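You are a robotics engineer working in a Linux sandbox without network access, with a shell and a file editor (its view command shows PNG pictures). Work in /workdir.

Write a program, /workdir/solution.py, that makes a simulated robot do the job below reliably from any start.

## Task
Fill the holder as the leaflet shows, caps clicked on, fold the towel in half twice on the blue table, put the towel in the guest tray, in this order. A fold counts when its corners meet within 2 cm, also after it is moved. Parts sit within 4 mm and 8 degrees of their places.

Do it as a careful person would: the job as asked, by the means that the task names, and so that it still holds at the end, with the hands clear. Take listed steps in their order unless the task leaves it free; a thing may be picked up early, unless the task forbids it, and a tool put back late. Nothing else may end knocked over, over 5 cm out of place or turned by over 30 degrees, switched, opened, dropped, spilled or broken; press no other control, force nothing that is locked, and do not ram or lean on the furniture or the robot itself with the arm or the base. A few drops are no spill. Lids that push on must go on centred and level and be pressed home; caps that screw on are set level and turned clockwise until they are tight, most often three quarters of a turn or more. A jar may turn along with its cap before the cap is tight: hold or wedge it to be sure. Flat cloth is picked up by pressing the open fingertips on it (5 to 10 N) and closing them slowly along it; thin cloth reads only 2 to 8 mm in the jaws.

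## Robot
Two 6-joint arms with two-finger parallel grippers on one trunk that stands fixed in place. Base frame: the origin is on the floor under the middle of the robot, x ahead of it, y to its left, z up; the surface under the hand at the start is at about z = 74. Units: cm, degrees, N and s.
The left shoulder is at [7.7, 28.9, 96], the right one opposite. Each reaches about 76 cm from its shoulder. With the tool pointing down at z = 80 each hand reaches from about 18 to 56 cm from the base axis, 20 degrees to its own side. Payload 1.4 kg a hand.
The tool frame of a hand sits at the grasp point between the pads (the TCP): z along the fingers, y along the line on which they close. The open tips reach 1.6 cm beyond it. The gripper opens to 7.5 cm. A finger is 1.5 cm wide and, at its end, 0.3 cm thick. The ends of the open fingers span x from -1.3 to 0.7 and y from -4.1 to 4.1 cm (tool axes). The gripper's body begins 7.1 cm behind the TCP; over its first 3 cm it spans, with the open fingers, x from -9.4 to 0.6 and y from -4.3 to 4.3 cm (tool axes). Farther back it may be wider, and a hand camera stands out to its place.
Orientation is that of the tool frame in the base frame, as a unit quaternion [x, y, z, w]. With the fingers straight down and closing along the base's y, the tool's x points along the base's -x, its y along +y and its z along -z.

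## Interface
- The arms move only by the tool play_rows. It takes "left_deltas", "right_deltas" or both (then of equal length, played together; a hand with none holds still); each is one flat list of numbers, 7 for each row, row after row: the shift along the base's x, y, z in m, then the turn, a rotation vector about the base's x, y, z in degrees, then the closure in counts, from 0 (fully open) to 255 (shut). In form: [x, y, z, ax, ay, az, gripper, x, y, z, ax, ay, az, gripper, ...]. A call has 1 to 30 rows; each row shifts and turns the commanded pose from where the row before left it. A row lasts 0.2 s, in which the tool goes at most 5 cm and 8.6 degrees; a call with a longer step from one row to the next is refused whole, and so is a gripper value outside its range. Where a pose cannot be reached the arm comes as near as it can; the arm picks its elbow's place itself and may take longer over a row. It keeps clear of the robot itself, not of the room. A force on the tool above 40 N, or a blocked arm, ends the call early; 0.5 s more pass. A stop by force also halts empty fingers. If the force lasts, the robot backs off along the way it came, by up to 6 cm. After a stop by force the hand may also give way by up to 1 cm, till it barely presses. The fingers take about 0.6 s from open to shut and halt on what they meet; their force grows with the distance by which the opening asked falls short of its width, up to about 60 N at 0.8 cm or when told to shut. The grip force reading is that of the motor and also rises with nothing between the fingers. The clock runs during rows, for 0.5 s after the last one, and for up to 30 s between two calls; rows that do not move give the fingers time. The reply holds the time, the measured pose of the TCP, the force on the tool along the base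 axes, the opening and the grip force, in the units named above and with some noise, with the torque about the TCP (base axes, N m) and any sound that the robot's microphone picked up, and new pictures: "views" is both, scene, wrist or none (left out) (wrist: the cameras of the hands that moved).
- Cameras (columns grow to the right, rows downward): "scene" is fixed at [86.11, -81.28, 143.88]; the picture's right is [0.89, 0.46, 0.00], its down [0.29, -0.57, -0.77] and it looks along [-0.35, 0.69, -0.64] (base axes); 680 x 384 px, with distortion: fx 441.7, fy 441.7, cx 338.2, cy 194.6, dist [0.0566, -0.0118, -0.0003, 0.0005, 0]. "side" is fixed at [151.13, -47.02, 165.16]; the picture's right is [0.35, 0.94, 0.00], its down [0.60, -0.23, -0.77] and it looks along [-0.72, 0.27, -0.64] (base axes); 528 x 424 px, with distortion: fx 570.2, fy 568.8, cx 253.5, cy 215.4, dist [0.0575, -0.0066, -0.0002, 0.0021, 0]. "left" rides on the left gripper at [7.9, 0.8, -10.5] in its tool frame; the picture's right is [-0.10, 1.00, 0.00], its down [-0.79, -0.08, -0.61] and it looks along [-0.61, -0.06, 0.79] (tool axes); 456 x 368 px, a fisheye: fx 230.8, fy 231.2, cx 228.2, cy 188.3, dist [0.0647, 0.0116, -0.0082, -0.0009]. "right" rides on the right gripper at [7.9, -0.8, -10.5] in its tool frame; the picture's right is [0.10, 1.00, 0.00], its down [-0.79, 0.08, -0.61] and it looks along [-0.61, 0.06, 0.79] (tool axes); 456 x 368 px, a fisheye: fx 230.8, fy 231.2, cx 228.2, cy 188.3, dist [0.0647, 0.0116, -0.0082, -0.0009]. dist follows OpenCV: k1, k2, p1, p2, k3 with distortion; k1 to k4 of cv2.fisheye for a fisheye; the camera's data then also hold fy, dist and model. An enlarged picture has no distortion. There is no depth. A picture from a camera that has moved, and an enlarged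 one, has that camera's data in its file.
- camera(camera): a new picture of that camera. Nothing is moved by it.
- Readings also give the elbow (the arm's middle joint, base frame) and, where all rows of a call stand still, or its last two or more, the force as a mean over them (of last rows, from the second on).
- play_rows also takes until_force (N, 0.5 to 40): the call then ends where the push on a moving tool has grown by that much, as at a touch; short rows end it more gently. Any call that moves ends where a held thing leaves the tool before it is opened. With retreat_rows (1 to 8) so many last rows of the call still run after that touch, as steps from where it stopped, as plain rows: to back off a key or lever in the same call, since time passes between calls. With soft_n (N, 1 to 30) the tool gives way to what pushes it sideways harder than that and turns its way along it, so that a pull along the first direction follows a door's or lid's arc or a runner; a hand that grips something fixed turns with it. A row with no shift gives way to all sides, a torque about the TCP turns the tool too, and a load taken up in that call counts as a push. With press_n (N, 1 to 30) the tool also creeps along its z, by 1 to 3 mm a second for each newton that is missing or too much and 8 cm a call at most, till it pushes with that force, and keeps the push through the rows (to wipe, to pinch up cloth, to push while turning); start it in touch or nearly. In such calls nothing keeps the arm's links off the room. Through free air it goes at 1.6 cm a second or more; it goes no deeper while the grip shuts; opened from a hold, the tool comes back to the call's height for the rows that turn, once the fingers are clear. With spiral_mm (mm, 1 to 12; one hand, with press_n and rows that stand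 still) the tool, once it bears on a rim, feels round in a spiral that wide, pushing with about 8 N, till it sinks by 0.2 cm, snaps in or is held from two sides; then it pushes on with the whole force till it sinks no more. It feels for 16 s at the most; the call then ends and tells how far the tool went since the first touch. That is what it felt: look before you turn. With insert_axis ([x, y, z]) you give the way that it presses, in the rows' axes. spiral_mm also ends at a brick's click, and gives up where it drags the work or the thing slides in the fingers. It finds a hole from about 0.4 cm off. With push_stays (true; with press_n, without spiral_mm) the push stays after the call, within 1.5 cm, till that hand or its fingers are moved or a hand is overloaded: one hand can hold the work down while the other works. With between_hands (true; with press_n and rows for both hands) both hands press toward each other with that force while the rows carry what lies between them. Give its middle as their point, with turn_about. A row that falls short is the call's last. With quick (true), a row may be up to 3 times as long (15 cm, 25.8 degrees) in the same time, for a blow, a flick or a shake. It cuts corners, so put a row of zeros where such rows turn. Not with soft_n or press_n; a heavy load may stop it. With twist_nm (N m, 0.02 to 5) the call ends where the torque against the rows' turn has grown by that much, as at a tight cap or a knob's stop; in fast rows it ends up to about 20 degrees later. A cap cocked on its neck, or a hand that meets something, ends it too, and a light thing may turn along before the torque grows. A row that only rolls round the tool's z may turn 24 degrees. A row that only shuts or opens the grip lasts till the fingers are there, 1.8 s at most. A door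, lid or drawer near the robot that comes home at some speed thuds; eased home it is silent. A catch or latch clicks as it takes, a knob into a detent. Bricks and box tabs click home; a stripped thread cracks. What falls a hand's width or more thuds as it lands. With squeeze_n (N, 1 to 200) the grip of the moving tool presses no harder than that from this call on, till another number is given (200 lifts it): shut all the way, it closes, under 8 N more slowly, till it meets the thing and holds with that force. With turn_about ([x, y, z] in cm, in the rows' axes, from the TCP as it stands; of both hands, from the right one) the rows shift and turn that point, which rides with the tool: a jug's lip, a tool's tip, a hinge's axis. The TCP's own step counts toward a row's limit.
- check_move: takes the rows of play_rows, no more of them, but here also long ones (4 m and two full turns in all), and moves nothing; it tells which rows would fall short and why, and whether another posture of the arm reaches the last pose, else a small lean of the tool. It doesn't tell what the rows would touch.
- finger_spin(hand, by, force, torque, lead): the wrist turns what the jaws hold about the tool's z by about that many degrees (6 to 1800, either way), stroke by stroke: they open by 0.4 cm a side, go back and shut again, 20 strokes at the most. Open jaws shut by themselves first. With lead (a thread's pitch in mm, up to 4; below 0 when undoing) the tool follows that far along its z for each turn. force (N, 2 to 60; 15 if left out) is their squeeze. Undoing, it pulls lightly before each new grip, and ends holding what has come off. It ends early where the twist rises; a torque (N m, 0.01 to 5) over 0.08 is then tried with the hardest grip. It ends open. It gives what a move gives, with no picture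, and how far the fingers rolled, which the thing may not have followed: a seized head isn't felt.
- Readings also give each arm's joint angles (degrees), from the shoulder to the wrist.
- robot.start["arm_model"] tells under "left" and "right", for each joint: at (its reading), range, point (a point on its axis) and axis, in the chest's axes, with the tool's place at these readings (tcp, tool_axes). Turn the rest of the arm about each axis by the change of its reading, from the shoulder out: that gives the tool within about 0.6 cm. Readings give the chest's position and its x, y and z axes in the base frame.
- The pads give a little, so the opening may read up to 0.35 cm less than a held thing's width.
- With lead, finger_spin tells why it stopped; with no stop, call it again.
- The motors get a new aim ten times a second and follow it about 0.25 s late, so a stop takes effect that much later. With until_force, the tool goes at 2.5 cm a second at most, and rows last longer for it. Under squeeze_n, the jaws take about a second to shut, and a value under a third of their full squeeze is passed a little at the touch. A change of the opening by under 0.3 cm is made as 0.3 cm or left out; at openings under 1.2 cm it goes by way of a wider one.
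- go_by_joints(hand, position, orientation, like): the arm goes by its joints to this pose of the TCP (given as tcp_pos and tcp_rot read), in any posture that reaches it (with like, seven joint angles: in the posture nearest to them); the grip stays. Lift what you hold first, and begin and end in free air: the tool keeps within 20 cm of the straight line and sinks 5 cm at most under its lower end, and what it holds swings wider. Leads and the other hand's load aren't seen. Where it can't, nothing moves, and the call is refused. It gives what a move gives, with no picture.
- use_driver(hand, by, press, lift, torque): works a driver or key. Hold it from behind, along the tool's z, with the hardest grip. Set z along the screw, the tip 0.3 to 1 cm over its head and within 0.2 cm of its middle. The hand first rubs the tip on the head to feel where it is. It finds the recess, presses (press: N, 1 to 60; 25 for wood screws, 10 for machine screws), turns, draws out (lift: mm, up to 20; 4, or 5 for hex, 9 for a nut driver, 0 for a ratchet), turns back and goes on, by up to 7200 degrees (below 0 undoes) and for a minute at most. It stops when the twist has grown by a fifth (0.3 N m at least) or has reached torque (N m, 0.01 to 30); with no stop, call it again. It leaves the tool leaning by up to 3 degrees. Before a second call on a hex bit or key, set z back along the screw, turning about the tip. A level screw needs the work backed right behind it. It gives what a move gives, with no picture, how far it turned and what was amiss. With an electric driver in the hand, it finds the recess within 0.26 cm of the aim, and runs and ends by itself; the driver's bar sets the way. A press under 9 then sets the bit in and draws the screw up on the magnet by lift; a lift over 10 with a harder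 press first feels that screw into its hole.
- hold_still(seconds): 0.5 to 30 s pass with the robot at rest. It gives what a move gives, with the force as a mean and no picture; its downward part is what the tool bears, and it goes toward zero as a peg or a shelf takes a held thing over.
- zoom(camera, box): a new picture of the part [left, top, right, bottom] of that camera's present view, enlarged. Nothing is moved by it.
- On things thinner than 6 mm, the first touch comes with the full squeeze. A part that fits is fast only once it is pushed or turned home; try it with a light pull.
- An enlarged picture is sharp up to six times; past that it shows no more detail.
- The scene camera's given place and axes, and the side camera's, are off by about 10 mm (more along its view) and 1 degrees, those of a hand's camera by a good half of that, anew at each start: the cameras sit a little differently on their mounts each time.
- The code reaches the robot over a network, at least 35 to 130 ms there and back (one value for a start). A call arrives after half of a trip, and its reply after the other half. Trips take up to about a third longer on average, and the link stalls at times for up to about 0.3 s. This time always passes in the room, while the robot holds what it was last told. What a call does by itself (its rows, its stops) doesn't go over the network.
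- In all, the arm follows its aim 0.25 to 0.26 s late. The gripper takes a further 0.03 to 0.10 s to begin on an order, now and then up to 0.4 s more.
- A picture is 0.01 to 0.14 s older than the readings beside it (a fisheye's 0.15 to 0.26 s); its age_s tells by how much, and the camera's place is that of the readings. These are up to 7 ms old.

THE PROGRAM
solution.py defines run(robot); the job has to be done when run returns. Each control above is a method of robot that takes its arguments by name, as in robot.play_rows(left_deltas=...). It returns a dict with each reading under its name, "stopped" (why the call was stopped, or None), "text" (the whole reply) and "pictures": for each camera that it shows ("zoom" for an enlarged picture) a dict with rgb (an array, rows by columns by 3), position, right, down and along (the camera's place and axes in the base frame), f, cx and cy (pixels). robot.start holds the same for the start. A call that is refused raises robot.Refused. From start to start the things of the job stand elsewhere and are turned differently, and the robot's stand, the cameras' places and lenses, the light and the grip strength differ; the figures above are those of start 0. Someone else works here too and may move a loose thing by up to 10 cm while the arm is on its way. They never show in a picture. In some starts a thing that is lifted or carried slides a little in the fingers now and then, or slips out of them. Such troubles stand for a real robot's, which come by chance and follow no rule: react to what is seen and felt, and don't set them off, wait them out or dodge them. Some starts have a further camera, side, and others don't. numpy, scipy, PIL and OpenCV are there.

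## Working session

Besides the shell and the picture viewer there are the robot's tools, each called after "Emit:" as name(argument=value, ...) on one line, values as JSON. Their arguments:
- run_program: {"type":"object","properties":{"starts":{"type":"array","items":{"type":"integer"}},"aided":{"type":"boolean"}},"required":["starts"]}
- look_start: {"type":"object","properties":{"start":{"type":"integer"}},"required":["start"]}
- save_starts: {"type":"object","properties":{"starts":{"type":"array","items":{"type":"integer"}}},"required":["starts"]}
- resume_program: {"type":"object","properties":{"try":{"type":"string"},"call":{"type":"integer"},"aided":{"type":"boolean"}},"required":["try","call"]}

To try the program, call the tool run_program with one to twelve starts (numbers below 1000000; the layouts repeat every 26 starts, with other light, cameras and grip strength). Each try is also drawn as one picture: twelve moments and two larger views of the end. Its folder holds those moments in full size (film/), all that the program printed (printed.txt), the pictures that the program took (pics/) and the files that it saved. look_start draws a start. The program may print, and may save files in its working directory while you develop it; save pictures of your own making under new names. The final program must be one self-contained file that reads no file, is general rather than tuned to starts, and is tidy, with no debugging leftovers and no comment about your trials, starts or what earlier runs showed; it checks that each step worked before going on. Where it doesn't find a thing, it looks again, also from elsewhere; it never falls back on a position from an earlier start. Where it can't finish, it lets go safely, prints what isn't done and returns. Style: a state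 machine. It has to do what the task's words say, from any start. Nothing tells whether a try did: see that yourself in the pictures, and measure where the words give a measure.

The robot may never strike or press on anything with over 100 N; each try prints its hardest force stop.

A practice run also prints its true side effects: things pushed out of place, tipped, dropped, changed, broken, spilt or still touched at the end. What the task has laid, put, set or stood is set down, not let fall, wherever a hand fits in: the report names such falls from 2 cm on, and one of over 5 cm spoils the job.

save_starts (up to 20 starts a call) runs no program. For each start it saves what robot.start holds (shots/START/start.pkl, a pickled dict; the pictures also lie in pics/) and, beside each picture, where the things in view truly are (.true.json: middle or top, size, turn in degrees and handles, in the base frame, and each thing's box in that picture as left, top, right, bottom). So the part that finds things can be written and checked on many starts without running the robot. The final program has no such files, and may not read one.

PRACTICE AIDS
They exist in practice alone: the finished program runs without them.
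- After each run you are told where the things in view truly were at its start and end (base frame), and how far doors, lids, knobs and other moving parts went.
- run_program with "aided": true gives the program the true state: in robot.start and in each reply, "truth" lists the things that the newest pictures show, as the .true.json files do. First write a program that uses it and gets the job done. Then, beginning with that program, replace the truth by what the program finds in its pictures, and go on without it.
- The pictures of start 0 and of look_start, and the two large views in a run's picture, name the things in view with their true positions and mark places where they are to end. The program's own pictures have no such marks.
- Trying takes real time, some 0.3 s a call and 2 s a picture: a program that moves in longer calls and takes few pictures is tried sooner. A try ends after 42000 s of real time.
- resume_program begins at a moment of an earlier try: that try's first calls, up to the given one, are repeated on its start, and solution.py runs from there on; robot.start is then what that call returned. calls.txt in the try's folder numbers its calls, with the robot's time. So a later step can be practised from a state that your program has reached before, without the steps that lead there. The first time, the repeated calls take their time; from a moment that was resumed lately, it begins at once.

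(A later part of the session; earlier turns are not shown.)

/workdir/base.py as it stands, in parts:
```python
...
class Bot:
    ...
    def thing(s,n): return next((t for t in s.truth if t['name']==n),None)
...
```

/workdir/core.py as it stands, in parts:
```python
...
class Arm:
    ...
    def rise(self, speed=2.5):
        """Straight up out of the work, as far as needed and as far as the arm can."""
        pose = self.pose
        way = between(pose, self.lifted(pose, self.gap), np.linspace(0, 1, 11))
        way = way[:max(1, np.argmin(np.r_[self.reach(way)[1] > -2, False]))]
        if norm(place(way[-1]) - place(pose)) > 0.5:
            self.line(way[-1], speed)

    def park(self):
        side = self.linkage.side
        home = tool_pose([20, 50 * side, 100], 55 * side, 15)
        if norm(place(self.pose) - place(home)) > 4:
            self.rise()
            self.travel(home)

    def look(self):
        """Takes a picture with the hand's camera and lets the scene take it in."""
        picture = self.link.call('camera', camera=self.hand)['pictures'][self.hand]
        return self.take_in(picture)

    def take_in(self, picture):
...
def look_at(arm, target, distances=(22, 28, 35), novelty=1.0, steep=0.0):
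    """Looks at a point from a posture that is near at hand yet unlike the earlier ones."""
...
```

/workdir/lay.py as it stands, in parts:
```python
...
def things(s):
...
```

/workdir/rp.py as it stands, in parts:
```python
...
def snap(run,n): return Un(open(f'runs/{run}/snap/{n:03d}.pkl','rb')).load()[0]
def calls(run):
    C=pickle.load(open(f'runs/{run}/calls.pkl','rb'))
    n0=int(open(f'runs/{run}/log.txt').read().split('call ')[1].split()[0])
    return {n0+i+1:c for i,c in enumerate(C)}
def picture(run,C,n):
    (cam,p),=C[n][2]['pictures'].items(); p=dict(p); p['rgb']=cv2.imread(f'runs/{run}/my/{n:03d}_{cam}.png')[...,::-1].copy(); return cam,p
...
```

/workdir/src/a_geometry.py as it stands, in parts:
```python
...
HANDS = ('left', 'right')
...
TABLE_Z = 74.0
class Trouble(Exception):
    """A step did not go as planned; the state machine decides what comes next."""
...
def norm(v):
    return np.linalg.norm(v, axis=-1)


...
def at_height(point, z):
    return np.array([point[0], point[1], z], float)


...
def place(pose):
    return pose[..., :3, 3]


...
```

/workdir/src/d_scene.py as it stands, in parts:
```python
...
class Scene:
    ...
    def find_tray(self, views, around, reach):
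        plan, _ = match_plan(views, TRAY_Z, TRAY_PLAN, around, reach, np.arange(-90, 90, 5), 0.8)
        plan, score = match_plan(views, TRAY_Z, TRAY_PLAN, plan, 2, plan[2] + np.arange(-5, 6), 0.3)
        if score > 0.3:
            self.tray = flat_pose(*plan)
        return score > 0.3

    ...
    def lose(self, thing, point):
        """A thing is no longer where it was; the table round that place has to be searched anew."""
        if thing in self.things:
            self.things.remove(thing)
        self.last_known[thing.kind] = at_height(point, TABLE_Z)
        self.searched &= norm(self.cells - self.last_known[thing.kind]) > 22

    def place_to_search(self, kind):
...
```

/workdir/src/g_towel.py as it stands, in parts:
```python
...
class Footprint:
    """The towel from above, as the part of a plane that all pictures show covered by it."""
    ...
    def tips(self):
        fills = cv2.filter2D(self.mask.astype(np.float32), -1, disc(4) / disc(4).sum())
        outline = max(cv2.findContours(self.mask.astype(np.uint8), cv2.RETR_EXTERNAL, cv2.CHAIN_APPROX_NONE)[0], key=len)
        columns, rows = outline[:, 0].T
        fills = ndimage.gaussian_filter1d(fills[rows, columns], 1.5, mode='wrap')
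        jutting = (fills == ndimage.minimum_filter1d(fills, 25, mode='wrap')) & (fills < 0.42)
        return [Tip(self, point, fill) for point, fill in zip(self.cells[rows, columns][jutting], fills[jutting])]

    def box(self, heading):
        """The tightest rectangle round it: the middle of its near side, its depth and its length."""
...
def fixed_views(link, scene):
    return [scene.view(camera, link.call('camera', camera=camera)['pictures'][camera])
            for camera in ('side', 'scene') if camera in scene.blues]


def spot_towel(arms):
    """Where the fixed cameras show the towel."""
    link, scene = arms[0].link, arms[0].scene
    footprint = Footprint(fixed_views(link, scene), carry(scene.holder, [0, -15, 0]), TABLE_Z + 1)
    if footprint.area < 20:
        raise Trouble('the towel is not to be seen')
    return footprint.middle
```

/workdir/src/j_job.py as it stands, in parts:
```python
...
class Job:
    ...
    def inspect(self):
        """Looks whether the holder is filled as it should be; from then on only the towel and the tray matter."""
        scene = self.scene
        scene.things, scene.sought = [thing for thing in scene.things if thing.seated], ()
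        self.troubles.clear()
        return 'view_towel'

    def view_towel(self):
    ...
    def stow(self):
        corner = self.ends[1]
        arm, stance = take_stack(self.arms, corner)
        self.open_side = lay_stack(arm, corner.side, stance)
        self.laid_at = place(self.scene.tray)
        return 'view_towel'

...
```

```bash
cd /workdir && cat src/f_holder.py
```

```text
# ---------------------------------------------------------------------------------------------
# Looking round, and carrying bottles and caps
# ---------------------------------------------------------------------------------------------

# The fingers' slant against a thing's own axis, and their tilt in the room that the table allows.
SLANTS = (-135, -90, -46, -40, -32, -22, -12, 0, 10, 20, 30, 38, 45, 50, 52.5, 54.5, 60, 65, 90, 135)
TILT_RANGE = (-46, 65)
SWIVELS = np.arange(-105, 106, 15)
CAMERA_ON_TOOL = np.array([7.9, 0, -10.5])
FREE_SIGHT = np.array([-0.26, 0, 0.965])
CAP_SEAT = 6.2
# Where the load is first set on a rim, along and across the hand's heading: a soft wrist slides it ahead.
STARTS = ((-0.22, 0, 0), (-0.22, 0.3, 0), (-0.22, -0.3, 0))


def in_sight(poses, target):
    """Whether the hand's camera sees the target past the robot's body."""
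    return body_gap(np.linspace(place(poses @ shift(CAMERA_ON_TOOL)), target, 16, axis=-2)).min(-1) > 0.5


def viewpoints(arm, target, distances=(22, 28, 35)):
    """Free poses, with their joint angles, from which the hand's camera sees the target past the fingers."""
    swivel, tilt, roll, distance = grid([-70, -35, 0, 35, 70], [-30, -15, 0, 20, 40], [-45, 0, 45], distances).T
    poses = tool_pose(target, arm.heading_to(target) + swivel, tilt, roll)
    poses = poses @ shift(-CAMERA_ON_TOOL - np.outer(distance, FREE_SIGHT))
    angles, slack = arm.reach(poses)
    poses, angles = poses[slack > 4], angles[slack > 4]
    free = (arm.room(angles) > 1.5) & in_sight(poses, target)
    return poses[free], angles[free]


def look_at(arm, target, distances=(22, 28, 35), novelty=1.0, steep=0.0):
    """Looks at a point from a posture that is near at hand yet unlike the earlier ones."""
    poses, angles = viewpoints(arm, target, distances)
    earlier = np.array([shot[1] for shot in arm.calibration.shots[arm.hand]])
    news = norm((angles[:, None] - earlier) * (1.5, 1.5, 1.5, 1, 1, 0.6)).min(1)
    slant = np.degrees(np.arccos(unit(place(poses @ shift(CAMERA_ON_TOOL)) - target)[:, 2]))
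    for index in np.argsort(0.3 * norm(angles - arm.angles) - novelty * np.minimum(news, 70) + steep * slant)[:3]:
        try:
            arm.route(angles[index])
        except Trouble:
            continue
        arm.travel(poses[index], FULL_OPENING if arm.load is None else None)
        return arm.look()
    return None


def grasp_on(kind, slant):
    """The tool's pose in a thing's axes: a bottle is held by its far end, a cap with the very tips."""
    flip = 180.0 * (abs(slant) > 90)
    slant = wrap(slant - flip)
    sine, cosine = np.sin(np.radians(slant)), np.cos(np.radians(slant))
    if kind == CAP:
        height, back = 0.4 + 0.65 * abs(sine) + 1.6 * cosine, 0.9 * sine
    else:
        height, back = np.where(abs(slant) > 47, 4.9, 4.3), 0.55 * sine
    middle = middle_of(kind)
    return shift(middle) @ turn(1, flip) @ tool_pose(np.stack([-back, 0 * back, height], -1) - middle, 0, slant)


def stances(arm, foot, attitude, heading=None):
    """Headings and attitudes under which a thing can be gripped; a thing yet to be laid points away."""
    around = arm.heading_to(foot) + SWIVELS
    if attitude != 90:
        return grid(np.r_[around, 0, 90 * arm.linkage.side], [attitude])
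    if heading is None:
        return np.r_[grid(around[abs(SWIVELS) < 80], [90]), grid(around[abs(SWIVELS) > 100], [-90])]
    return np.array([[heading, 90], [heading + 180, -90]])


def grasp_options(arms, kind, foot, margin, skip, attitude=0, heading=None):
    """For each hand and slant, the cheapest stance in which the hand can come down on a thing here."""
    options = {}
    for arm in arms:
        choices = np.array([(slant, *stance) for slant in SLANTS for stance in stances(arm, foot, attitude, heading)
                            if TILT_RANGE[0] <= wrap(slant - stance[1]) <= TILT_RANGE[1]])
        slant, headings, attitudes = choices.T
        poses = resting(kind, foot, headings, attitudes) @ grasp_on(kind, slant)
        rise = CEILING + 1.5 - foot[2] if foot[2] < CEILING - 3 else 4.5
        angles, slack = arm.reach(raised(poses, np.linspace(0, 1, 5)[:, None] * rise))
        slack = np.minimum(slack[:3].min(0), slack.min(0) + 1.2)
        usable = np.flatnonzero(slack > 0.6)
        if not len(usable):
            continue
        opening = width_of(kind) + margin
        centres, radii = arm.balls(angles[:, usable], opening, loaded=False)
        things = np.minimum(arm.scene.gap(centres, skip), centres[..., 2] - TABLE_Z + 0.2 + 9 * (radii < 1.3)) - radii
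        things = things.min((0, 2))
        body, least = (arm.body_room(angles[:, usable], opening, guard).min(0) for guard in (0.9, 0.2))
        towel = (arm.scene.heap_gap(centres[0]) - radii).min(-1)
        costs = (1.5 / np.clip(things, 0.1, 2.5) + 0.5 / np.clip(body, 0.1, 2) + 12 * np.clip(0.1 - body, 0, 1)
                 + 0.8 * np.clip(1 - towel, 0, 4)
                 + 6 / np.clip(slack[usable], 1, 12) + abs(wrap(slant - attitudes)[usable] - 5) / 25
                 + abs(wrap(headings[usable] - arm.heading_to(foot))) / 90
                 + 6 * ~in_sight(raised(poses[usable], 2.0), foot + UP))
        for index in np.argsort(-costs):
            if things[index] > 0.3 and least[index] > 0.1:
                options[arm, slant[usable[index]]] = (costs[index], choices[usable[index], 1:])
    return options


class Carry:
    """One way to take a thing from where it rests to a target: hand, slant and both stances."""

    def __init__(self, thing, key, pick, target, put, final):
        self.thing, (self.arm, self.slant), self.target, self.final = thing, key, target, final
        self.cost, self.pick, self.put = pick[0] + put[0], pick[1], put[1]
        self.setbacks, self.snaps = 0, self.arm.link.snaps

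    @property
    def snapped(self):
        return self.thing.kind == CAP and self.final and self.arm.link.snaps > self.snaps


def pick_options(arms, thing):
    scene = arms[0].scene
    return grasp_options(arms, thing.kind, scene.foot(thing), 2.4, [thing], thing.attitude, scene.heading(thing))


def cheapest_carry(thing, picks, target, puts, final=False):
    carries = [Carry(thing, key, picks[key], target, puts[key], final) for key in picks if key in puts]
    return min(carries, key=lambda way: way.cost, default=None)


def relay(arms, thing, picks, puts=None, attitude=0):
    """A carry to a free place on the table; with `puts`, one from which another grasp reaches the goal."""
    scene = arms[0].scene
    spots = grid(np.arange(24, 66, 3), np.arange(-30, 60, 3), [TABLE_Z])
    room = np.minimum(scene.gap(spots + UP, [thing]), scene.heap_gap(spots + UP)) - 2.5 * (attitude == 90)
    free = (room > 3.5) & (scene.inset(spots) > 5)
    awkward = -2 * np.minimum(room, 7)
    for options in (picks, puts) if puts else (picks,):
        usual = [abs(norm(spots[:, :2] - arm.linkage.base[:2]) - (34 if attitude else 42 + 0.3 * slant))
                 for arm, slant in options if attitude or abs(slant) < 90]
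        awkward = awkward + np.maximum(np.min(usual or [0], 0), 6)
    best, tried = None, []
    for target in spots[free][np.argsort(awkward[free])]:
        if all(norm(target - other) > 4 for other in tried):
            tried.append(target)
            there = grasp_options(arms, thing.kind, target, 2.4, [thing], attitude)
            way = cheapest_carry(thing, picks, target, there)
            onward = cheapest_carry(thing, there, None, puts) if puts else way
            if way and onward and (best is None or way.cost + onward.cost < best.cost):
                way.cost += onward.cost
                best = way
        if len(tried) >= (8 if best else 30):
            break
    return best


def plan_carry(arms, thing, target, bottle):
    """The best next carry of a thing toward its target: straight there, or by way of the table."""
    picks, puts = pick_options(arms, thing), grasp_options(arms, thing.kind, target, 1.0, [thing, bottle])
    if not picks or not puts:
        return None
    way = cheapest_carry(thing, picks, target, puts, True)
    if way is None or way.cost > 14:
        other = relay(arms, thing, picks, puts)
        way = other if way is None or (other and other.cost < way.cost - 2) else way
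    if way is None and thing.attitude:
        way = relay(arms, thing, picks) or relay(arms, thing, picks, None, 90)
    return way


def pick_up(way):
    """Comes down on a thing, looking on the way, grips it and lifts it."""
    arm, thing, scene = way.arm, way.thing, way.arm.scene
    opening, planned = width_of(thing.kind) + 2.4, scene.foot(thing)
    lay, attitude = scene.heading(thing), thing.attitude
    nominal = grasp_on(thing.kind, way.slant)

    def grasp():
        turned = wrap(scene.heading(thing) - lay) * (attitude == 90)
        moved = norm(scene.foot(thing) - planned) > 1.5 or abs(turned) > 20 or thing.attitude != attitude
        if moved or thing not in scene.things:
            raise Trouble(f'the {NAMES[thing.kind]} is not as it was seen before')
        return resting(thing.kind, scene.foot(thing), way.pick[0] + turned, way.pick[1]) @ nominal

    arm.other.park()
    views = [] if in_sight(raised(grasp(), 2.0), planned + UP) else [look_at(arm, planned, novelty=0)]
    arm.travel(arm.lifted(grasp(), opening), opening)
    views.append(arm.look())
    arm.approach(raised(grasp(), 3.5 if attitude == 90 else 2.0))
    views.append(arm.look())
    if not any(view and scene.shows(view, thing) for view in views):
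        scene.lose(thing, planned)
    arm.approach(grasp(), 1.0)
    arm.look()
    if norm(arm.miss(grasp())) > 0.25:
        arm.line(grasp())
    arm.grip(0, squeeze_n=45 if thing.kind == CAP else 30)
    if abs(arm.gap - width_of(thing.kind) + 0.15) > 0.5:
        gap = arm.gap
        arm.grip(opening)
        scene.lose(thing, planned)
        raise Trouble(f'the fingers closed to {gap} cm on the {NAMES[thing.kind]}')
    error = difference(np.eye(4), inverse(arm.pose) @ grasp())
    arm.load, arm.grasp = thing, twist(error * (1, 0, 1, 0, 1, 0)) @ inverse(nominal)
    scene.things.remove(thing)
    arm.rise()
    check_load(arm)


def check_load(arm):
    """Looks whether the held thing is still there and whether it has slid down between the fingers."""
    kind, view = arm.load.kind, arm.look()
    if arm.gap < width_of(kind) - 0.9:
        raise Trouble(f'the {NAMES[kind]} has left the fingers')
    held = arm.pose @ arm.grasp
    freedom = np.c_[[-UP, 0.02 * arm.pose[:3, 1]], np.zeros((2, 3))]
    fits = [fit_outline(view, shape_of(kind), raised(held, -slide), freedom, 0.5) for slide in (0, 0.6, 1.2)]
    pose, quality, spread = max(fits, key=lambda fit: np.linalg.eigvalsh(fit[2])[0])
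    slide = held[2, 3] - pose[2, 3]
    plain_to_see = unit(view.eye - place(held))[2] < 0.9 and quality > 0.25 and np.linalg.eigvalsh(spread)[0] > 3
    if plain_to_see and 0.25 < abs(slide) < 1.5:
        arm.grasp = inverse(arm.pose) @ raised(held, -slide)


def let_go(arm, margin=1.0):
    arm.grip(width_of(arm.load.kind) + margin)
    arm.load = None


def load_foot(arm):
    return place(arm.pose @ arm.grasp)


def bring(way, target):
    """Carries the load over a target, which may change with each look. Gives the pose at an offset from it."""
    arm, planned = way.arm, target()

    def over(offset):
        if norm(target() - planned) > 2:
            raise Trouble('the holder has been moved')
        return resting(arm.load.kind, target() + offset, *way.put) @ inverse(arm.grasp)

    arm.travel(arm.lifted(over(3.5 * UP), arm.gap))
    check_load(arm)
    return over


def set_down(way):
    arm, kind = way.arm, way.thing.kind
    over = bring(way, lambda: way.target)
    arm.approach(over(1.5 * UP))
    arm.line(over(-0.3 * UP), 0.5)
    middle = carry(arm.pose @ arm.grasp, middle_of(kind))
    thing = arm.scene.add(kind, middle, 1.3, 1.0, *way.put)
    thing.failures, thing.votes = way.thing.failures, 1
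    let_go(arm, 2.4)
    arm.rise()
    arm.look()


def feel_round(way, pose_at, rim):
    """Bears lightly on the rim and feels round in a growing spiral. Tells whether the load has sunk in."""
    arm, heights = way.arm, []
    arm.line(pose_at(0 * UP), 0.4)
    for stroke in range(7):
        heights.append(load_foot(arm)[2] - rim)
        if way.snapped or heights[-1] < np.clip(max(heights) - 0.45, -0.65 + 0.1 * (stroke > 0), -0.38):
            return True
        turns = stroke + np.arange(1, 7) / 6
        spiral = level(180 - 270 * turns) * (1, 1.5, 0) * (0.3 + 0.12 * turns[:, None])
        if stroke < 6:
            arm.pass_by([pose_at(offset) for offset in carry(turn(2, way.put[0]), spiral)])
    return False


def fit_in(way, target, depth):
    """Lowers the load into (or over) an opening of this depth. Gives the pose in which it would be home."""
    arm, over = way.arm, bring(way, target)
    for start in carry(turn(2, way.put[0]), STARTS) + depth * UP:
        arm.approach(over(start + 1.5 * UP))
        arm.look()
        arm.approach(over(start + 0.6 * UP), 0.7)
        sunk = feel_round(way, lambda offset: over(start + offset - 1.1 * UP), target()[2] + depth)
        arm.scene.renew_holder(sigma=0.15)
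        if sunk:
            arm.line(over((depth - 1) * UP), 0.5)
            return over(0 * UP)
        arm.line(arm.lifted(over(start + 3 * UP), arm.gap))
        check_load(arm)
    raise Trouble(f'the {NAMES[arm.load.kind]} does not go into its place')


def seat_bottle(way):
    arm, scene, kind = way.arm, way.arm.scene, way.thing.kind
    arm.line(raised(fit_in(way, lambda: scene.hole(kind), HOLDER_TOP - SEAT_Z), -0.1), 0.5)
    scene.add(kind, scene.hole(kind), 2.0, 0.15).seated = True
    let_go(arm)
    arm.rise()
    arm.look()


def press_cap(way, bottle):
    """Sets the cap over the neck and bears down on it, harder and harder, till it snaps."""
    arm, scene = way.arm, way.arm.scene
    fit_in(way, lambda: scene.foot(bottle) + CAP_SEAT * UP, 1.0)
    touching, foot, force = arm.read_pose, load_foot(arm), 0
    while force < 34 and not way.snapped and norm(load_foot(arm) - foot) < 0.5 + 0.065 * force:
        harder = force + (10 if force == 0 else 5)
        arm.push(touching, foot, (force, harder))
        force = harder
    if force:
        arm.push(touching, foot, (force, 0))
    scene.renew_holder()
    if not way.snapped:
        raise Trouble(f'the cap does not snap onto the {NAMES[bottle.kind]}')
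    bottle.capped = True
    let_go(arm)
    arm.rise()
    arm.look()
```

```bash
cd /workdir && sed -n 1,140p src/b_vision.py && grep -n "^def \|^class " src/a_geometry.py src/b_vision.py && sed -n '/^def match_plan/,$p' src/b_vision.py
```

```text
# ---------------------------------------------------------------------------------------------
# Pictures
# ---------------------------------------------------------------------------------------------

GREEN, ORANGE, BLUE, PINK, PURPLE, WHITE, TABLE, YELLOW, BROWN, OTHER, DARK, UNSEEN = range(12)
BOTTLES = (GREEN, ORANGE, BLUE, PINK, PURPLE)
CAP = WHITE
NAMES = ('shampoo', 'hair oil', 'body wash', 'lotion', 'talc', 'cap')

# Each colour is a segment in the plane of log(R/G) and log(B/G), counted from the table's blue.
PALETTE = ((GREEN, (-0.20, -0.50), (-0.65, -0.68)), (GREEN, (-0.25, -0.35), (-0.55, -0.60)),
           (ORANGE, (0.66, -0.80), (0.85, -1.45)), (BLUE, (-0.33, 0.20), (-0.65, 0.33)),
           (PINK, (0.60, -0.04), (0.85, 0.05)), (PURPLE, (0.45, 0.27), (0.62, 0.46)),
           (WHITE, (0.19, -0.20), (0.27, -0.33)), (TABLE, (-0.06, 0.03), (0.04, -0.04)),
           (YELLOW, (0.39, -0.75), (0.50, -1.60)), (BROWN, (0.52, -0.36), (0.58, -0.66)),
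           (OTHER, (0.30, -0.48), (0.34, -0.56)))
RING_COLOURS = ((GREEN, TABLE), (ORANGE, BROWN), (BLUE, TABLE), (PINK, PURPLE), (PURPLE, PINK, TABLE))

# Round things as (radius, height) from their foot.
BODY = ((1.45, 0.0), (1.6, 0.2), (1.6, 5.6), (1.28, 6.2))
NECK = ((0.72, 6.2), (0.72, 7.0), (0.57, 7.2))
SHAKER = ((1.45, 0.0), (1.6, 0.2), (1.6, 6.2), (1.5, 6.6))
LID = ((1.25, 0.0), (1.25, 1.55), (1.1, 1.7))
RING = ((2.2, 0.0),)
CIRCLE = level(np.arange(0.0, 360.0, 10.0))


def colour_table():
    chroma = grid(*[(np.arange(256) - 128) / 64] * 2)
    distance = np.full((len(chroma), DARK), 9.0)
    for colour, start, end in PALETTE:
        along = np.subtract(end, start)
        share = np.clip((chroma - start) @ along / (along @ along), 0, 1)
        distance[:, colour] = np.minimum(distance[:, colour], norm(chroma - start - share[:, None] * along))
    return distance.argmin(1).astype(np.uint8).reshape(256, 256)


COLOUR_TABLE = colour_table()


class View:
    """A picture with its lens, its camera's pose and a colour label for each pixel."""

    def __init__(self, picture, blue=None):
        u, _, vt = np.linalg.svd(np.c_[picture['right'], picture['down'], picture['along']])
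        self.given = shift(picture['position'])
        self.given[:3, :3] = u @ vt
        self.pose = self.given
        self.focal = np.array([picture['f'], picture.get('fy', picture['f'])], float)
        self.centre = np.array([picture['cx'], picture['cy']], float)
        self.fisheye = picture.get('model') == 'fisheye'
        self.k = np.zeros(5) if picture.get('dist') is None else np.array(picture['dist'], float)
        self.image = cv2.GaussianBlur(picture['rgb'].astype(np.float32), (0, 0), 0.7)
        self.size = np.array(self.image.shape[1::-1])
        logs, light = np.log(self.image + 4), self.image.max(-1)
        chroma = logs[..., ::2] - logs[..., 1:2]
        self.blue = self.table_blue(chroma[::3, ::3].reshape(-1, 2), light[::3, ::3].ravel(), blue)
        index = np.clip((chroma - self.blue[:2]) * 64 + 128.5, 0, 255).astype(np.uint8)
        self.labels = COLOUR_TABLE[index[..., 0], index[..., 1]]
        dull = np.isin(self.labels, (WHITE, OTHER))
        dark = (light < self.blue[2] * np.where(dull, 0.62, 0.22)).astype(np.uint8)
        thick = cv2.morphologyEx(dark, cv2.MORPH_OPEN, np.ones((4, 4), np.uint8)) & dark
        if self.fisheye:
            # A small dark patch on its own is the shaded side of something white, not a part of the robot.
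            _, patches, stats, _ = cv2.connectedComponentsWithStats(dark)
            small = (stats[:, 4] < 1000) & (np.bincount(patches.ravel(), thick.ravel()) > 0)
            dark[small[patches] & (self.labels == WHITE) & (light > 0.2 * self.blue[2])] = 0
        self.labels[dark > 0] = OTHER
        self.labels[thick & dark > 0] = DARK

    @staticmethod
    def table_blue(chroma, light, known):
        """Chroma and brightness of the table in this picture: the reference for all colours."""
        guess = np.array([-0.21, 0.18, 105.0]) if known is None else known
        near = (norm(chroma - guess[:2]) < (0.2 if known is None else 0.06)) & (light > 40)
        if near.mean() < (0.03 if known is None else 0.08):
            return guess
        for _ in range(5):
            middle = np.median(chroma[near], 0)
            near = (norm(chroma - middle) < 0.09) & (light > 40)
        return np.r_[middle, np.median(light[near])]

    @property
    def eye(self):
        return self.pose[:3, 3]

    def scale(self, point):
        """Pixels to the cm at that point."""
        return self.focal[0] / norm(point - self.eye)

    def project(self, points):
        local = (np.asarray(points, float) - self.eye) @ self.pose[:3, :3]
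        k, side = self.k, local[..., :2]
        if self.fisheye:
            radius = norm(side) + 1e-9
            angle = np.minimum(np.arctan2(radius, local[..., 2]), 1.5)
            xy = side * (angle * np.polyval(np.r_[k[::-1], 1], angle ** 2) / radius)[..., None]
        else:
            xy = self.distort(np.clip(side / np.maximum(local[..., 2:], 1e-3), -9, 9))
        return xy * self.focal + self.centre

    def distort(self, xy):
        k, square = self.k, np.minimum((xy ** 2).sum(-1, keepdims=True), 2)
        radial = 1 + square * (k[0] + square * (k[1] + square * k[4]))
        return xy * (radial + 2 * (xy @ k[[3, 2]])[..., None]) + square * k[[3, 2]]

    def bearing(self, pixels):
        """Unit vectors in the camera's own axes."""
        seen = (np.asarray(pixels, float) - self.centre) / self.focal
        if self.fisheye:
            radius = angle = norm(seen)[..., None] + 1e-9
            for _ in range(8):
                angle = radius / np.polyval(np.r_[self.k[::-1], 1], angle ** 2)
            return np.concatenate([seen / radius * np.sin(angle), np.cos(angle)], -1)
        xy = seen
        for _ in range(6):
            xy = xy + seen - self.distort(xy)
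        return unit(np.concatenate([xy, np.ones_like(xy[..., :1])], -1))

    def ray(self, pixels):
        return self.bearing(pixels) @ self.pose[:3, :3].T

    def on_plane(self, pixels, z):
        ray = self.ray(pixels)
        return self.eye + ray * (z - self.eye[2]) / ray[..., 2:]

    @staticmethod
    def sample(image, pixels, fill=0, blend=cv2.INTER_LINEAR):
        flat = np.asarray(pixels, np.float32).reshape(-1, 2)
        rows = np.resize(flat, (len(flat) // 512 + 1, 512, 2))
        values = cv2.remap(image, rows, None, blend, borderMode=cv2.BORDER_CONSTANT, borderValue=(fill,) * 3)
        return values.reshape(-1, *image.shape[2:])[:len(flat)].reshape(np.shape(pixels)[:-1] + image.shape[2:])

    def label(self, pixels):
        return self.sample(self.labels, pixels, UNSEEN, cv2.INTER_NEAREST)

    def label_at(self, points):
        return self.label(self.project(points))

    def hull(self, points):
src/a_geometry.py:19:class Trouble(Exception):
src/a_geometry.py:27:def norm(v):
src/a_geometry.py:31:def unit(v):
src/a_geometry.py:35:def wrap(degrees):
src/a_geometry.py:39:def azimuth(v):
src/a_geometry.py:43:def level(degrees):
src/a_geometry.py:49:def at_height(point, z):
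src/a_geometry.py:53:def shift(v):
src/a_geometry.py:60:def turn(axis, degrees):
src/a_geometry.py:71:def twist(step):
src/a_geometry.py:78:def difference(a, b):
src/a_geometry.py:84:def stepped(pose, step):
src/a_geometry.py:91:def between(a, b, shares):
src/a_geometry.py:96:def raised(pose, height):
src/a_geometry.py:100:def carry(pose, points):
src/a_geometry.py:105:def place(pose):
src/a_geometry.py:109:def flat_pose(x, y, yaw, z=TABLE_Z):
src/a_geometry.py:113:def grid(*axes):
src/a_geometry.py:121:def tool_pose(point, heading, tilt=0.0, roll=0.0):
src/a_geometry.py:126:class Linkage:
src/b_vision.py:28:def colour_table():
src/b_vision.py:41:class View:
src/b_vision.py:144:def solid(profile):
src/b_vision.py:148:def shape_of(kind):
src/b_vision.py:157:def middle_of(kind):
src/b_vision.py:161:def width_of(kind):
src/b_vision.py:165:def resting(kind, foot, heading=0.0, attitude=0.0):
src/b_vision.py:172:def hulls_of(view, shape, pose):
src/b_vision.py:176:def inside(polygon, pixels, margin=0.0):
src/b_vision.py:183:def silhouette(view, profile, pose, count):
src/b_vision.py:197:def find_edges(view, pixels, normals, reach, colours):
src/b_vision.py:220:def trace(view, shape, pose, reach, covers):
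src/b_vision.py:235:def fit_outline(view, shape, pose, freedom, reach, covers=()):
src/b_vision.py:261:def spot(view, shape, pose, reach, covers=()):
src/b_vision.py:271:def end_vote(view, kind, pose):
src/b_vision.py:293:def best_match(view, kind, pose, reach):
src/b_vision.py:332:class Sighting:
src/b_vision.py:345:def detect(view, kind, fallen=False):
src/b_vision.py:368:def match_plan(views, z, template, centre, reach, yaws, cell=0.5):
src/b_vision.py:396:def fingertip(lights, guess, reach=34, fine=4):
def match_plan(views, z, template, centre, reach, yaws, cell=0.5):
    """Searches for a flat pattern at height z. Gives x, y, yaw and the score of the best place.

    The template lists groups of points, each with the worth of the colours that may show there.
    """
    margin = int(max(norm(points).max() for points, _ in template) / cell) + 2
    count = 2 * int(reach / cell) + 1
    axis = (np.arange(count + 2 * margin) - margin - count // 2) * cell
    cells = grid(axis + centre[0], axis + centre[1], [z])
    labels = np.array([view.label_at(cells) for view in views])
    seen = np.maximum((labels < DARK).sum(0), 1)
    maps = []
    for _, values in template:
        table = np.array([values.get(colour, 0) for colour in range(UNSEEN + 1)], np.float32)
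        maps.append((table[labels].sum(0) / seen).astype(np.float32).reshape(len(axis), -1))
    best = np.array([0, 0, 0, -np.inf])
    for yaw in yaws:
        score = np.zeros((count, count), np.float32)
        for (points, _), worth in zip(template, maps):
            steps = np.round(points @ turn(2, yaw)[:2, :2].T / cell).astype(int) + margin
            score += sum(worth[i:i + count, j:j + count] for i, j in steps) / len(points)
        score = cv2.GaussianBlur(score, (3, 3), 0.6)
        i, j = np.unravel_index(score.argmax(), score.shape)
        if score[i, j] > best[3]:
            best = np.array([centre[0] + axis[i + margin], centre[1] + axis[j + margin], yaw, score[i, j]])
    return best[:3], best[3]


def fingertip(lights, guess, reach=34, fine=4):
    """The pixel of the very end of a finger: it is what stays dark in all pictures of its camera."""
    left, top = int(guess[0]) - reach, int(guess[1]) - reach
    patches = np.array([light[top:top + 3 * reach, left:left + 2 * reach] for light in lights])
    brightest, light = (cv2.resize(patch, None, fx=fine, fy=fine, interpolation=cv2.INTER_CUBIC)
                        for patch in (patches.max(0), patches.mean(0)))
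    _, blobs = cv2.connectedComponents((brightest < 0.65).astype(np.uint8))
    sizes = np.bincount(blobs[-1], minlength=2)[1:]
    finger = blobs == sizes.argmax() + 1
    row = finger.any(1).argmax()
    if not sizes.any() or row < 5 * fine or finger[row:row + 6 * fine].sum() > 45 * fine ** 2:
        return None
    column = int(np.flatnonzero(finger[row]).mean())
    corner = np.array([max(0, column - 7 * fine), row - 4 * fine])
    window = np.s_[corner[1]:row + 7 * fine, corner[0]:column + 7 * fine]
    near = cv2.dilate(finger.astype(np.uint8), np.ones((4 * fine + 1,) * 2, np.uint8))[window] > 0
    light = light[window]
    rows, columns = np.nonzero(near & (light < (np.median(light[~near]) + np.median(light[finger[window]])) / 2))
    end = rows <= rows.min() + 2 * fine
    tip = rows.min() + np.searchsorted(np.cumsum(np.bincount(rows[end] - rows.min())), fine * fine)
    return (corner + [columns[end].mean() + 0.5, tip + 0.5]) / fine - 0.5 + [left, top]
```

```bash
cd /workdir && cat rp.py mj.py sh1 lg vw.py build.py; cat p7.py
```

```text
"""offline replay helpers"""
import pickle,glob,os,sys
import core
from core import *
import lay
np.set_printoptions(precision=2,suppress=True,linewidth=200,legacy='1.25')
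class Un(pickle.Unpickler):
    def find_class(self,m,n): return getattr(core,n) if hasattr(core,n) and 'numpy' not in m and m!='builtins' else super().find_class(m,n)
def snap(run,n): return Un(open(f'runs/{run}/snap/{n:03d}.pkl','rb')).load()[0]
def calls(run):
    C=pickle.load(open(f'runs/{run}/calls.pkl','rb'))
    n0=int(open(f'runs/{run}/log.txt').read().split('call ')[1].split()[0])
    return {n0+i+1:c for i,c in enumerate(C)}
def picture(run,C,n):
    (cam,p),=C[n][2]['pictures'].items(); p=dict(p); p['rgb']=cv2.imread(f'runs/{run}/my/{n:03d}_{cam}.png')[...,::-1].copy(); return cam,p
def start(run):
    f=f'runs/{run}/start.pkl'
    return pickle.load(open(f,'rb')) if os.path.exists(f) else lay.start(int(run.split('start')[1]))
class Fake:
    class Refused(Exception): pass
    def __init__(s,run): s.start=start(run)
def draw(view,pts,col=(255,0,0),img=None,z=2):
    if img is None: img=cv2.resize(np.clip(view.image,0,255).astype(np.uint8),None,fx=z,fy=z,interpolation=cv2.INTER_CUBIC)
    for p in view.project(np.reshape(pts,(-1,3))):
        if np.isfinite(p).all() and abs(p).max()<5000: cv2.circle(img,tuple(np.round((p+.5)*z-.5).astype(int).tolist()),1,col,-1)
    return img
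def show(imgs,cols=3,f='v/a.png'):
    h=max(i.shape[0] for i in imgs); w=max(i.shape[1] for i in imgs); rows=-(-len(imgs)//cols)
    M=np.zeros((rows*h,min(cols,len(imgs))*w,3),np.uint8)
    for k,i in enumerate(imgs): M[k//cols*h:k//cols*h+i.shape[0],k%cols*w:k%cols*w+i.shape[1]]=i
    cv2.imwrite(f,M[...,::-1])
COL=np.array([(0,200,0),(255,128,0),(0,0,255),(255,100,170),(150,60,220),(255,255,255),(70,100,140),(230,200,30),(120,70,30),(150,150,150),(0,0,0),(60,0,0)],np.uint8)
def survey_views(run,job,last=30):
    S=start(run); C=calls(run); cal=job.scene.calibration; cnt={}; out=[]
    for cam,p in list(S['pictures'].items())+[picture(run,C,n) for n in C if n<=last and C[n][0]=='camera']:
        v=View(p,job.scene.blues.get(cam)); v.camera=cam; v.shot=cnt[cam]=cnt.get(cam,-1)+1; cal.aim(v); out.append(v)
    return out
def top(v,c,z,r=24,cell=.2):
    ax=np.arange(-r,r,cell); P=grid(ax+c[0],ax+c[1],[z]).reshape(len(ax),len(ax),3)[::-1,::-1]
    return v.sample(v.image,v.project(P)).astype(np.uint8).copy(),COL[v.label_at(P)]
from rp import *
import time
def mockjob(s):
    class F:
        class Refused(Exception): pass
        start=lay.start(s)
    job=Job(F()); sc=job.scene; T=lay.things(s); t=T['blue table']; W=flat_pose(*t['top'][:2],t['yaw'])
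    sc.table=W@shift([0,-35.5,0]); sc.holder_mark=sc.calibration.add_landmark(*carry(W,[0,-1.5,0])[:2],t['yaw'])
    sc.tray=flat_pose(*T['tray']['top'][:2],T['tray']['yaw']); sc.leaflet=W@shift([0,5,0])
    for k in BOTTLES: th=sc.add(k,sc.hole(k),5); th.seated=th.capped=True
    return job,W
if __name__=='__main__':
  for s in map(int,sys.argv[1:]):
    job,W=mockjob(s); arms=job.arms; t0=time.time(); f=lambda F:(place(F)[:2].round(0),'un',carry(inverse(W),place(F))[:2].round(1),round(wrap(azimuth(F[:3,0])-azimuth(W[:3,1]))))
    try: print(s,end=' ')
    except Trouble as e: print(s,e,end=' | ')
    try:
        F,sd=folding_site(arms); t1=time.time(); cs=Corner.pair(F); c1=[Course.along(a,3.5,(c,FIRST_FOLD)) for a,c in zip(arms,cs)]; fl,en=cs[::sd]
        print('fold',*f(F),sd,[(round(c.cost,1),TILTS[c.costs.argmin()]) for c in c1],'flip',[round(Course.along(a,5,(fl,SECOND_FOLD)).cost,1) for a in arms],end=' ')
        for a in arms:
            B=Berth(a,-sd); c=Course.along(a,7,(en,LIFT_STACK)).costs+B.costs; k=c.argmin()
            if c[k]<99: print(a.hand[0],round(c[k],1),TILTS[k],B.picks[k],grid(TILTS,LEANS)[B.courses[B.picks[k]].picks[:,k]][[0,1,3,5,7]].T.astype(int).tolist(),end=' ')
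        print('%.0fs'%(t1-t0))
    except Trouble as e: print(e,[(a.hand[0],sd,round(Berth(a,sd).costs.min(),1)) for a in arms for sd in(1,-1)])
#!/bin/bash
cd /workdir; r=$(ls -d runs/0* | tail -1); grep -a "##\|gap [0-9.]* nip\|Trouble\|Error\|variant\|TRIAL" $r/log.txt | cut -c1-200; python vw.py ${1:-3} ${2:-0.8} "$r/${3:-o*}"
#!/bin/bash
r=$(ls -d /workdir/runs/${1}_* | tail -1); [ -d /workdir/runs/$1 ] && r=/workdir/runs/$1
grep -v "approach\|park\|look\|path\|zoom\|travel\|camera\|rise\|^  File\|\^\^" $r/log.txt | sed "s/{'press_n': \([0-9]*\)[^}]*}/P\1/; s/_run_code>//; s/main>//" | cut -c1-${2:-200}
import sys,glob
from mont import *
cols=int(sys.argv[1]); sc=float(sys.argv[2]); f=[x for a in sys.argv[3:] for x in sorted(glob.glob(a))]
ims=[]
for x in f:
    i=cv2.imread(x)[...,::-1].copy(); cv2.putText(i,x.split('/')[-1][:-4],(3,16),0,.55,(255,255,0),2); ims.append(i)
save('v/a.png',mont(ims,cols,sc)); print(len(f))
import glob,sys
src=''.join(open(f).read() for f in sorted(glob.glob('/workdir/src/[a-z]_*.py')))
open('/workdir/core.py','w').write(src)
if len(sys.argv)>1:
    extra=''.join('\n'+open('/workdir/'+f).read() for f in sys.argv[1:] if f!='final')
    open('/workdir/solution.py','w').write(src.rstrip()+'\n'+extra)
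from rp import *
run='051_start29'; job=snap('029_start29',282); C=pickle.load(open(f'runs/{run}/calls.pkl','rb')); C={306+i:c for i,c in enumerate(C)}
COL=np.array([(0,200,0),(255,128,0),(0,0,255),(255,100,170),(150,60,220),(255,255,255),(70,100,140),(230,200,30),(120,70,30),(150,150,150),(0,0,0),(60,0,0)],np.uint8)
ims=[]
for n in sorted(C):
    job.link.readings.update(C[n][2])
    if n in(330,331,339,340):
        cam,p=picture(run,C,n); arm=getattr(job,cam); v=arm.take_in(p); c=np.array([t for t in C[n][2]['truth'] if t['name']=='towel'][0]['own_corners'])
        k=3 if cam=='left' else 2; h=azimuth(c[3]-c[2])-90; z=74.35 if n<335 else 75
        ax=np.arange(-10,10,.05); P=carry(flat_pose(*c[k,:2],h,z),grid(ax+4,ax-4*arm.linkage.side,[0])).reshape(400,400,3)
        for im in (v.sample(v.image,v.project(P)).astype(np.uint8),COL[v.label_at(P)]):
            im=im.copy(); im[120::20,::4]=(255,0,0); im[::4,::20]=(255,0,0); im[120]=im[:,200+80*arm.linkage.side]=(0,255,0); ims.append(im)
        print(n,difference(np.eye(4),inverse(arm.pose)@arm.drift@arm.pose))
show(ims,4)
```

```bash
cd /workdir && cat ed.py; python - <<'E'
import re
def rep(f,a,b):
    s=open(f).read(); assert s.count(a)==1,(f,a,s.count(a)); open(f,'w').write(s.replace(a,b))
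rep('src/d_scene.py','''        """A thing is no longer where it was; the table round that place has to be searched anew."""
        if thing in self.things:
            self.things.remove(thing)
        self.last_known[thing.kind] = at_height(point, TABLE_Z)
        self.searched &= norm(self.cells - self.last_known[thing.kind]) > 22
''','''        """A thing is no longer where it was."""
        if thing in self.things:
            self.things.remove(thing)
        self.search_anew(thing.kind, point)

    def search_anew(self, kind, point):
        self.last_known[kind] = at_height(point, TABLE_Z)
        self.searched &= norm(self.cells - self.last_known[kind]) > 22
''')
rep('src/j_job.py','''        scene.things, scene.sought = [thing for thing in scene.things if thing.seated], ()
        self.troubles.clear()
''','''        scene.things, scene.sought = [thing for thing in scene.things if thing.seated], ()
        look_at_tray(self.arms)
        self.troubles.clear()
''')
rep('src/j_job.py','''        corner = self.ends[1]
        arm, stance''','''        corner = self.ends[1]
        look_at_tray(self.arms)
        arm, stance''')
rep('src/g_towel.py','''def spot_towel(arms):''','''def look_at_tray(arms):
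    scene = arms[0].scene
    arm = min(arms, key=lambda arm: norm(place(scene.tray) - arm.linkage.base))
    arm.other.park()
    arm.rise()
    views = [look_at(arm, place(scene.tray), (28, 35, 42), 0.0, 2.0) or arm.look()] + fixed_views(arm.link, scene)
    if not scene.find_tray(views, place(scene.tray), 14):
        raise Trouble('the tray is not to be seen')


def spot_towel(arms):''')
E
cat > p11.py <<'E'
from rp import *
import time
run='051_start29'; job=snap('029_start29',282); C=pickle.load(open(f'runs/{run}/calls.pkl','rb')); C={306+i:c for i,c in enumerate(C)}
job.scene.sought=()
vs=[]
for n in sorted(C):
    job.link.readings.update(C[n][2])
    if C[n][0]=='camera' and C[n][1]['camera'] in HANDS and n<320:
        cam,p=picture(run,C,n); arm=getattr(job,cam); vs.append(arm.take_in(p)); print(n,cam,vs[-1].eye)
        c=np.array([t for t in C[n][2]['truth'] if t['name']=='towel'][0]['own_corners']); print(c.tolist())
t=time.time(); f=Footprint(vs[:2],c.mean(0),74.35); print(f.area,len(f.hidden)/16,time.time()-t)
for tip in f.tips(): print(tip.point,tip.fill,tip.corner.point,tip.corner.side,tip.corner.heading,tip.corner.score,tip.likeness)
print(time.time()-t, f.box(0)[1:])
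E
python build.py && python p11.py; grep -n "def add_shot" -A22 src/c_calibration.py; grep -n "def aim" -A8 src/c_calibration.py
```

```text
def sub(f,a,b,n=1):
    f='/workdir/src/'+f if '/' not in f else f
    s=open(f).read(); assert s.count(a)>=1,(f,a); assert n!=1 or s.count(a)==1,('many',a); open(f,'w').write(s.replace(a,b))
def cut(f,start,end,new):
    """replace from the text start up to (not including) the text end"""
    f='/workdir/src/'+f
    s=open(f).read(); i=s.index(start); j=len(s) if end is None else s.index(end,i+1); open(f,'w').write(s[:i]+new+s[j:])
42:    def add_shot(self, camera, view, angles=None):
43-        """Notes a picture; sightings that follow belong to it."""
44-        if camera not in self.blocks:
45-            self.blocks[camera] = self.add_unknowns([0] * 6, [1.0, 1.0, 1.5, 1.0, 1.0, 1.0])
46-        if camera in HANDS:
47-            linkage = self.linkages[camera]
48-            shot = (inverse(linkage.tool(angles)) @ view.given, angles, linkage.torques(angles))
49-            self.values[self.blocks[camera][self.DRIFT]] = 0
50-        else:
51-            shot = (view.given,)
52-        self.shots.setdefault(camera, []).append(shot)
53-        view.camera, view.shot = camera, len(self.shots[camera]) - 1
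54-        self.aim(view)
55-
56-    def aim(self, view):
57-        view.pose = self.cameras(view.camera)[0][view.shot]
58-
59-    def add_fingertips(self, view, tool):
60-        """The open fingertips show where the camera truly sits on the hand."""
61-        lights = self.lights[view.camera]
62-        if len(lights) < 12:
63-            lights.append(view.image.max(-1) / view.blue[2])
64-            guesses = view.project(carry(view.pose @ inverse(view.given) @ tool, FINGERTIPS))
56:    def aim(self, view):
57-        view.pose = self.cameras(view.camera)[0][view.shot]
58-
59-    def add_fingertips(self, view, tool):
60-        """The open fingertips show where the camera truly sits on the hand."""
61-        lights = self.lights[view.camera]
62-        if len(lights) < 12:
63-            lights.append(view.image.max(-1) / view.blue[2])
64-            guesses = view.project(carry(view.pose @ inverse(view.given) @ tool, FINGERTIPS))Traceback (most recent call last):
  File "/workdir/p11.py", line 11, in <module>
    t=time.time(); f=Footprint(vs[:2],c.mean(0),74.35); print(f.area,len(f.hidden)/16,time.time()-t)
                                      ^
NameError: name 'c' is not defined. Did you mean: 'C'?
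```

```bash
cd /workdir && sed -i 's/ and n<320//' p11.py && sed -i 's/Footprint(vs\[:2\]/Footprint(vs[-2:]/' p11.py && python p11.py
```

```text
327 left [39.2  28.67 96.66]
[[47.2, 25.5, 87.4], [48.2, -9.4, 87.2], [36.7, -10.6, 74.6], [39.0, 29.1, 74.6]]
328 right [ 39.33 -12.13  97.45]
[[47.2, 25.5, 87.4], [48.2, -9.4, 87.2], [36.7, -10.6, 74.6], [39.0, 29.1, 74.6]]
330 left [31.88 29.72 88.83]
[[40.0, 26.7, 79.6], [38.0, -8.7, 79.6], [37.0, -10.5, 74.6], [38.8, 29.2, 74.6]]
331 right [ 29.23 -11.25  89.73]
[[40.0, 26.7, 79.6], [38.0, -8.7, 79.6], [37.0, -10.5, 74.6], [38.8, 29.2, 74.6]]
339 left [31.   29.71 94.22]
[[38.9, 28.6, 75.6], [37.0, -9.6, 75.7], [37.0, -10.5, 74.5], [38.8, 29.0, 74.4]]
340 right [ 28.89 -11.38  94.89]
[[38.9, 28.6, 75.6], [37.0, -9.6, 75.7], [37.0, -10.5, 74.5], [38.8, 29.0, 74.4]]
533.5625 0.0 0.028338193893432617
[ 37.42 -10.62  74.  ] 0.31395334 [ 36.92 -11.03  74.  ] -1 0.4317465895475223 0.7464539408683777 0.7041541167667934
[ 50.17 -11.62  74.  ] 0.25191915 [ 50.47 -11.43  74.  ] 1 175.63719409233943 0.7632331848144531 0.7520948137555804
[51.67 28.38 74.  ] 0.28749475 [51.97 28.88 74.  ] -1 -178.27411478117259 0.7883851528167725 0.8239575794764928
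[38.92 28.62 74.  ] 0.32316616 [38.72 29.12 74.  ] 1 -3.2436750227277074 0.8231300115585327 0.9232286044529506
0.14017486572265625 (13.770677009229765, 40.48326266774791)
```

```bash
cd /workdir && python build.py dev.py
```

```text
(no output)
```

Emit:
resume_program(try="023_start29", call=243, aided=true)

```text
start 29: the program ran to its end; ended at 816 s after 223 calls; force stops 0; side effects: guest towel is still touched; picture: runs/052_start29/film.png
truly, at the start (base frame, cm): mini shampoo bottle middle [51.7, 18.0, 77.6], turned 176.0 degrees; mini hair oil bottle middle [76.4, 18.5, 77.6], turned 27.0 degrees; mini body wash bottle middle [32.2, 11.8, 77.6], turned 161.0 degrees; mini lotion bottle middle [62.8, 14.0, 77.6], turned -108.0 degrees; talc shaker middle [52.3, 7.5, 77.3], turned 70.0 degrees; bottle cap middle [45.7, 26.6, 74.8], turned -64.0 degrees; bottle cap middle [54.1, 23.5, 74.8], turned 90.0 degrees; bottle cap middle [52.6, 38.8, 74.8], turned -158.0 degrees; bottle cap middle [46.7, 10.9, 74.8], turned 67.0 degrees; towel middle [46.9, -14.5, 76.3], its own corners [[43.2, -5.2, 74.3], [43.0, -18.4, 74.3], [44.2, -27.9, 74.3], [49.9, -3.7, 74.3]], 26% lying open; blue table top [64.0, -7.0, 74.0], turned -90.0 degrees; tray top [48.1, -42.3, 74.5], turned -119.0 degrees; guest tray middle [48.1, -42.3, 75.4], turned -119.0 degrees; bottle holder middle [62.5, -7.0, 75.2], turned -90.0 degrees
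truly, at the end (base frame, cm): mini shampoo bottle middle [62.5, 4.3, 78.4], turned 166.0 degrees; mini hair oil bottle middle [62.4, -1.3, 78.4], turned 36.0 degrees; mini body wash bottle middle [62.6, -7.1, 78.4], turned 132.0 degrees; mini lotion bottle middle [62.6, -12.6, 78.4], turned -145.0 degrees; talc shaker middle [62.6, -18.2, 78.1], turned 58.0 degrees; bottle cap middle [62.6, -7.1, 81.9], turned -93.0 degrees; bottle cap middle [62.4, -1.3, 81.9], turned 69.0 degrees; bottle cap middle [62.5, 4.3, 81.9], turned 166.0 degrees; bottle cap middle [62.6, -12.6, 81.9], turned 39.0 degrees; towel middle [41.5, 7.2, 75.5], its own corners [[34.6, 23.3, 74.3], [49.2, -0.4, 74.5], [52.7, 1.5, 74.3], [48.6, 16.1, 76.6]], 36% lying open; blue table top [64.0, -7.0, 74.0], turned -90.0 degrees; tray top [48.1, -42.3, 74.5], turned -119.0 degrees; bottle holder middle [62.5, -7.0, 75.2], turned -90.0 degrees; leaflet middle [78.0, -17.2, 87.3], turned -87.0 degrees
['the fingers have missed the towel', 'the fingers have missed the towel', 'the fingers have missed the towel', 'the hands stopped: stopped in row 17 (left hand): the held thing left the tool; the commanded pose is now the measured one', 'the fingers have missed the towel', 'the fingers have missed the towel', 'the fingers have missed the towel', 'the fingers have missed the towel', 'the fingers have missed the towel'] ['talc', 'body wash+', 'lotion+', 'shampoo+', 'hair oil+']
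```

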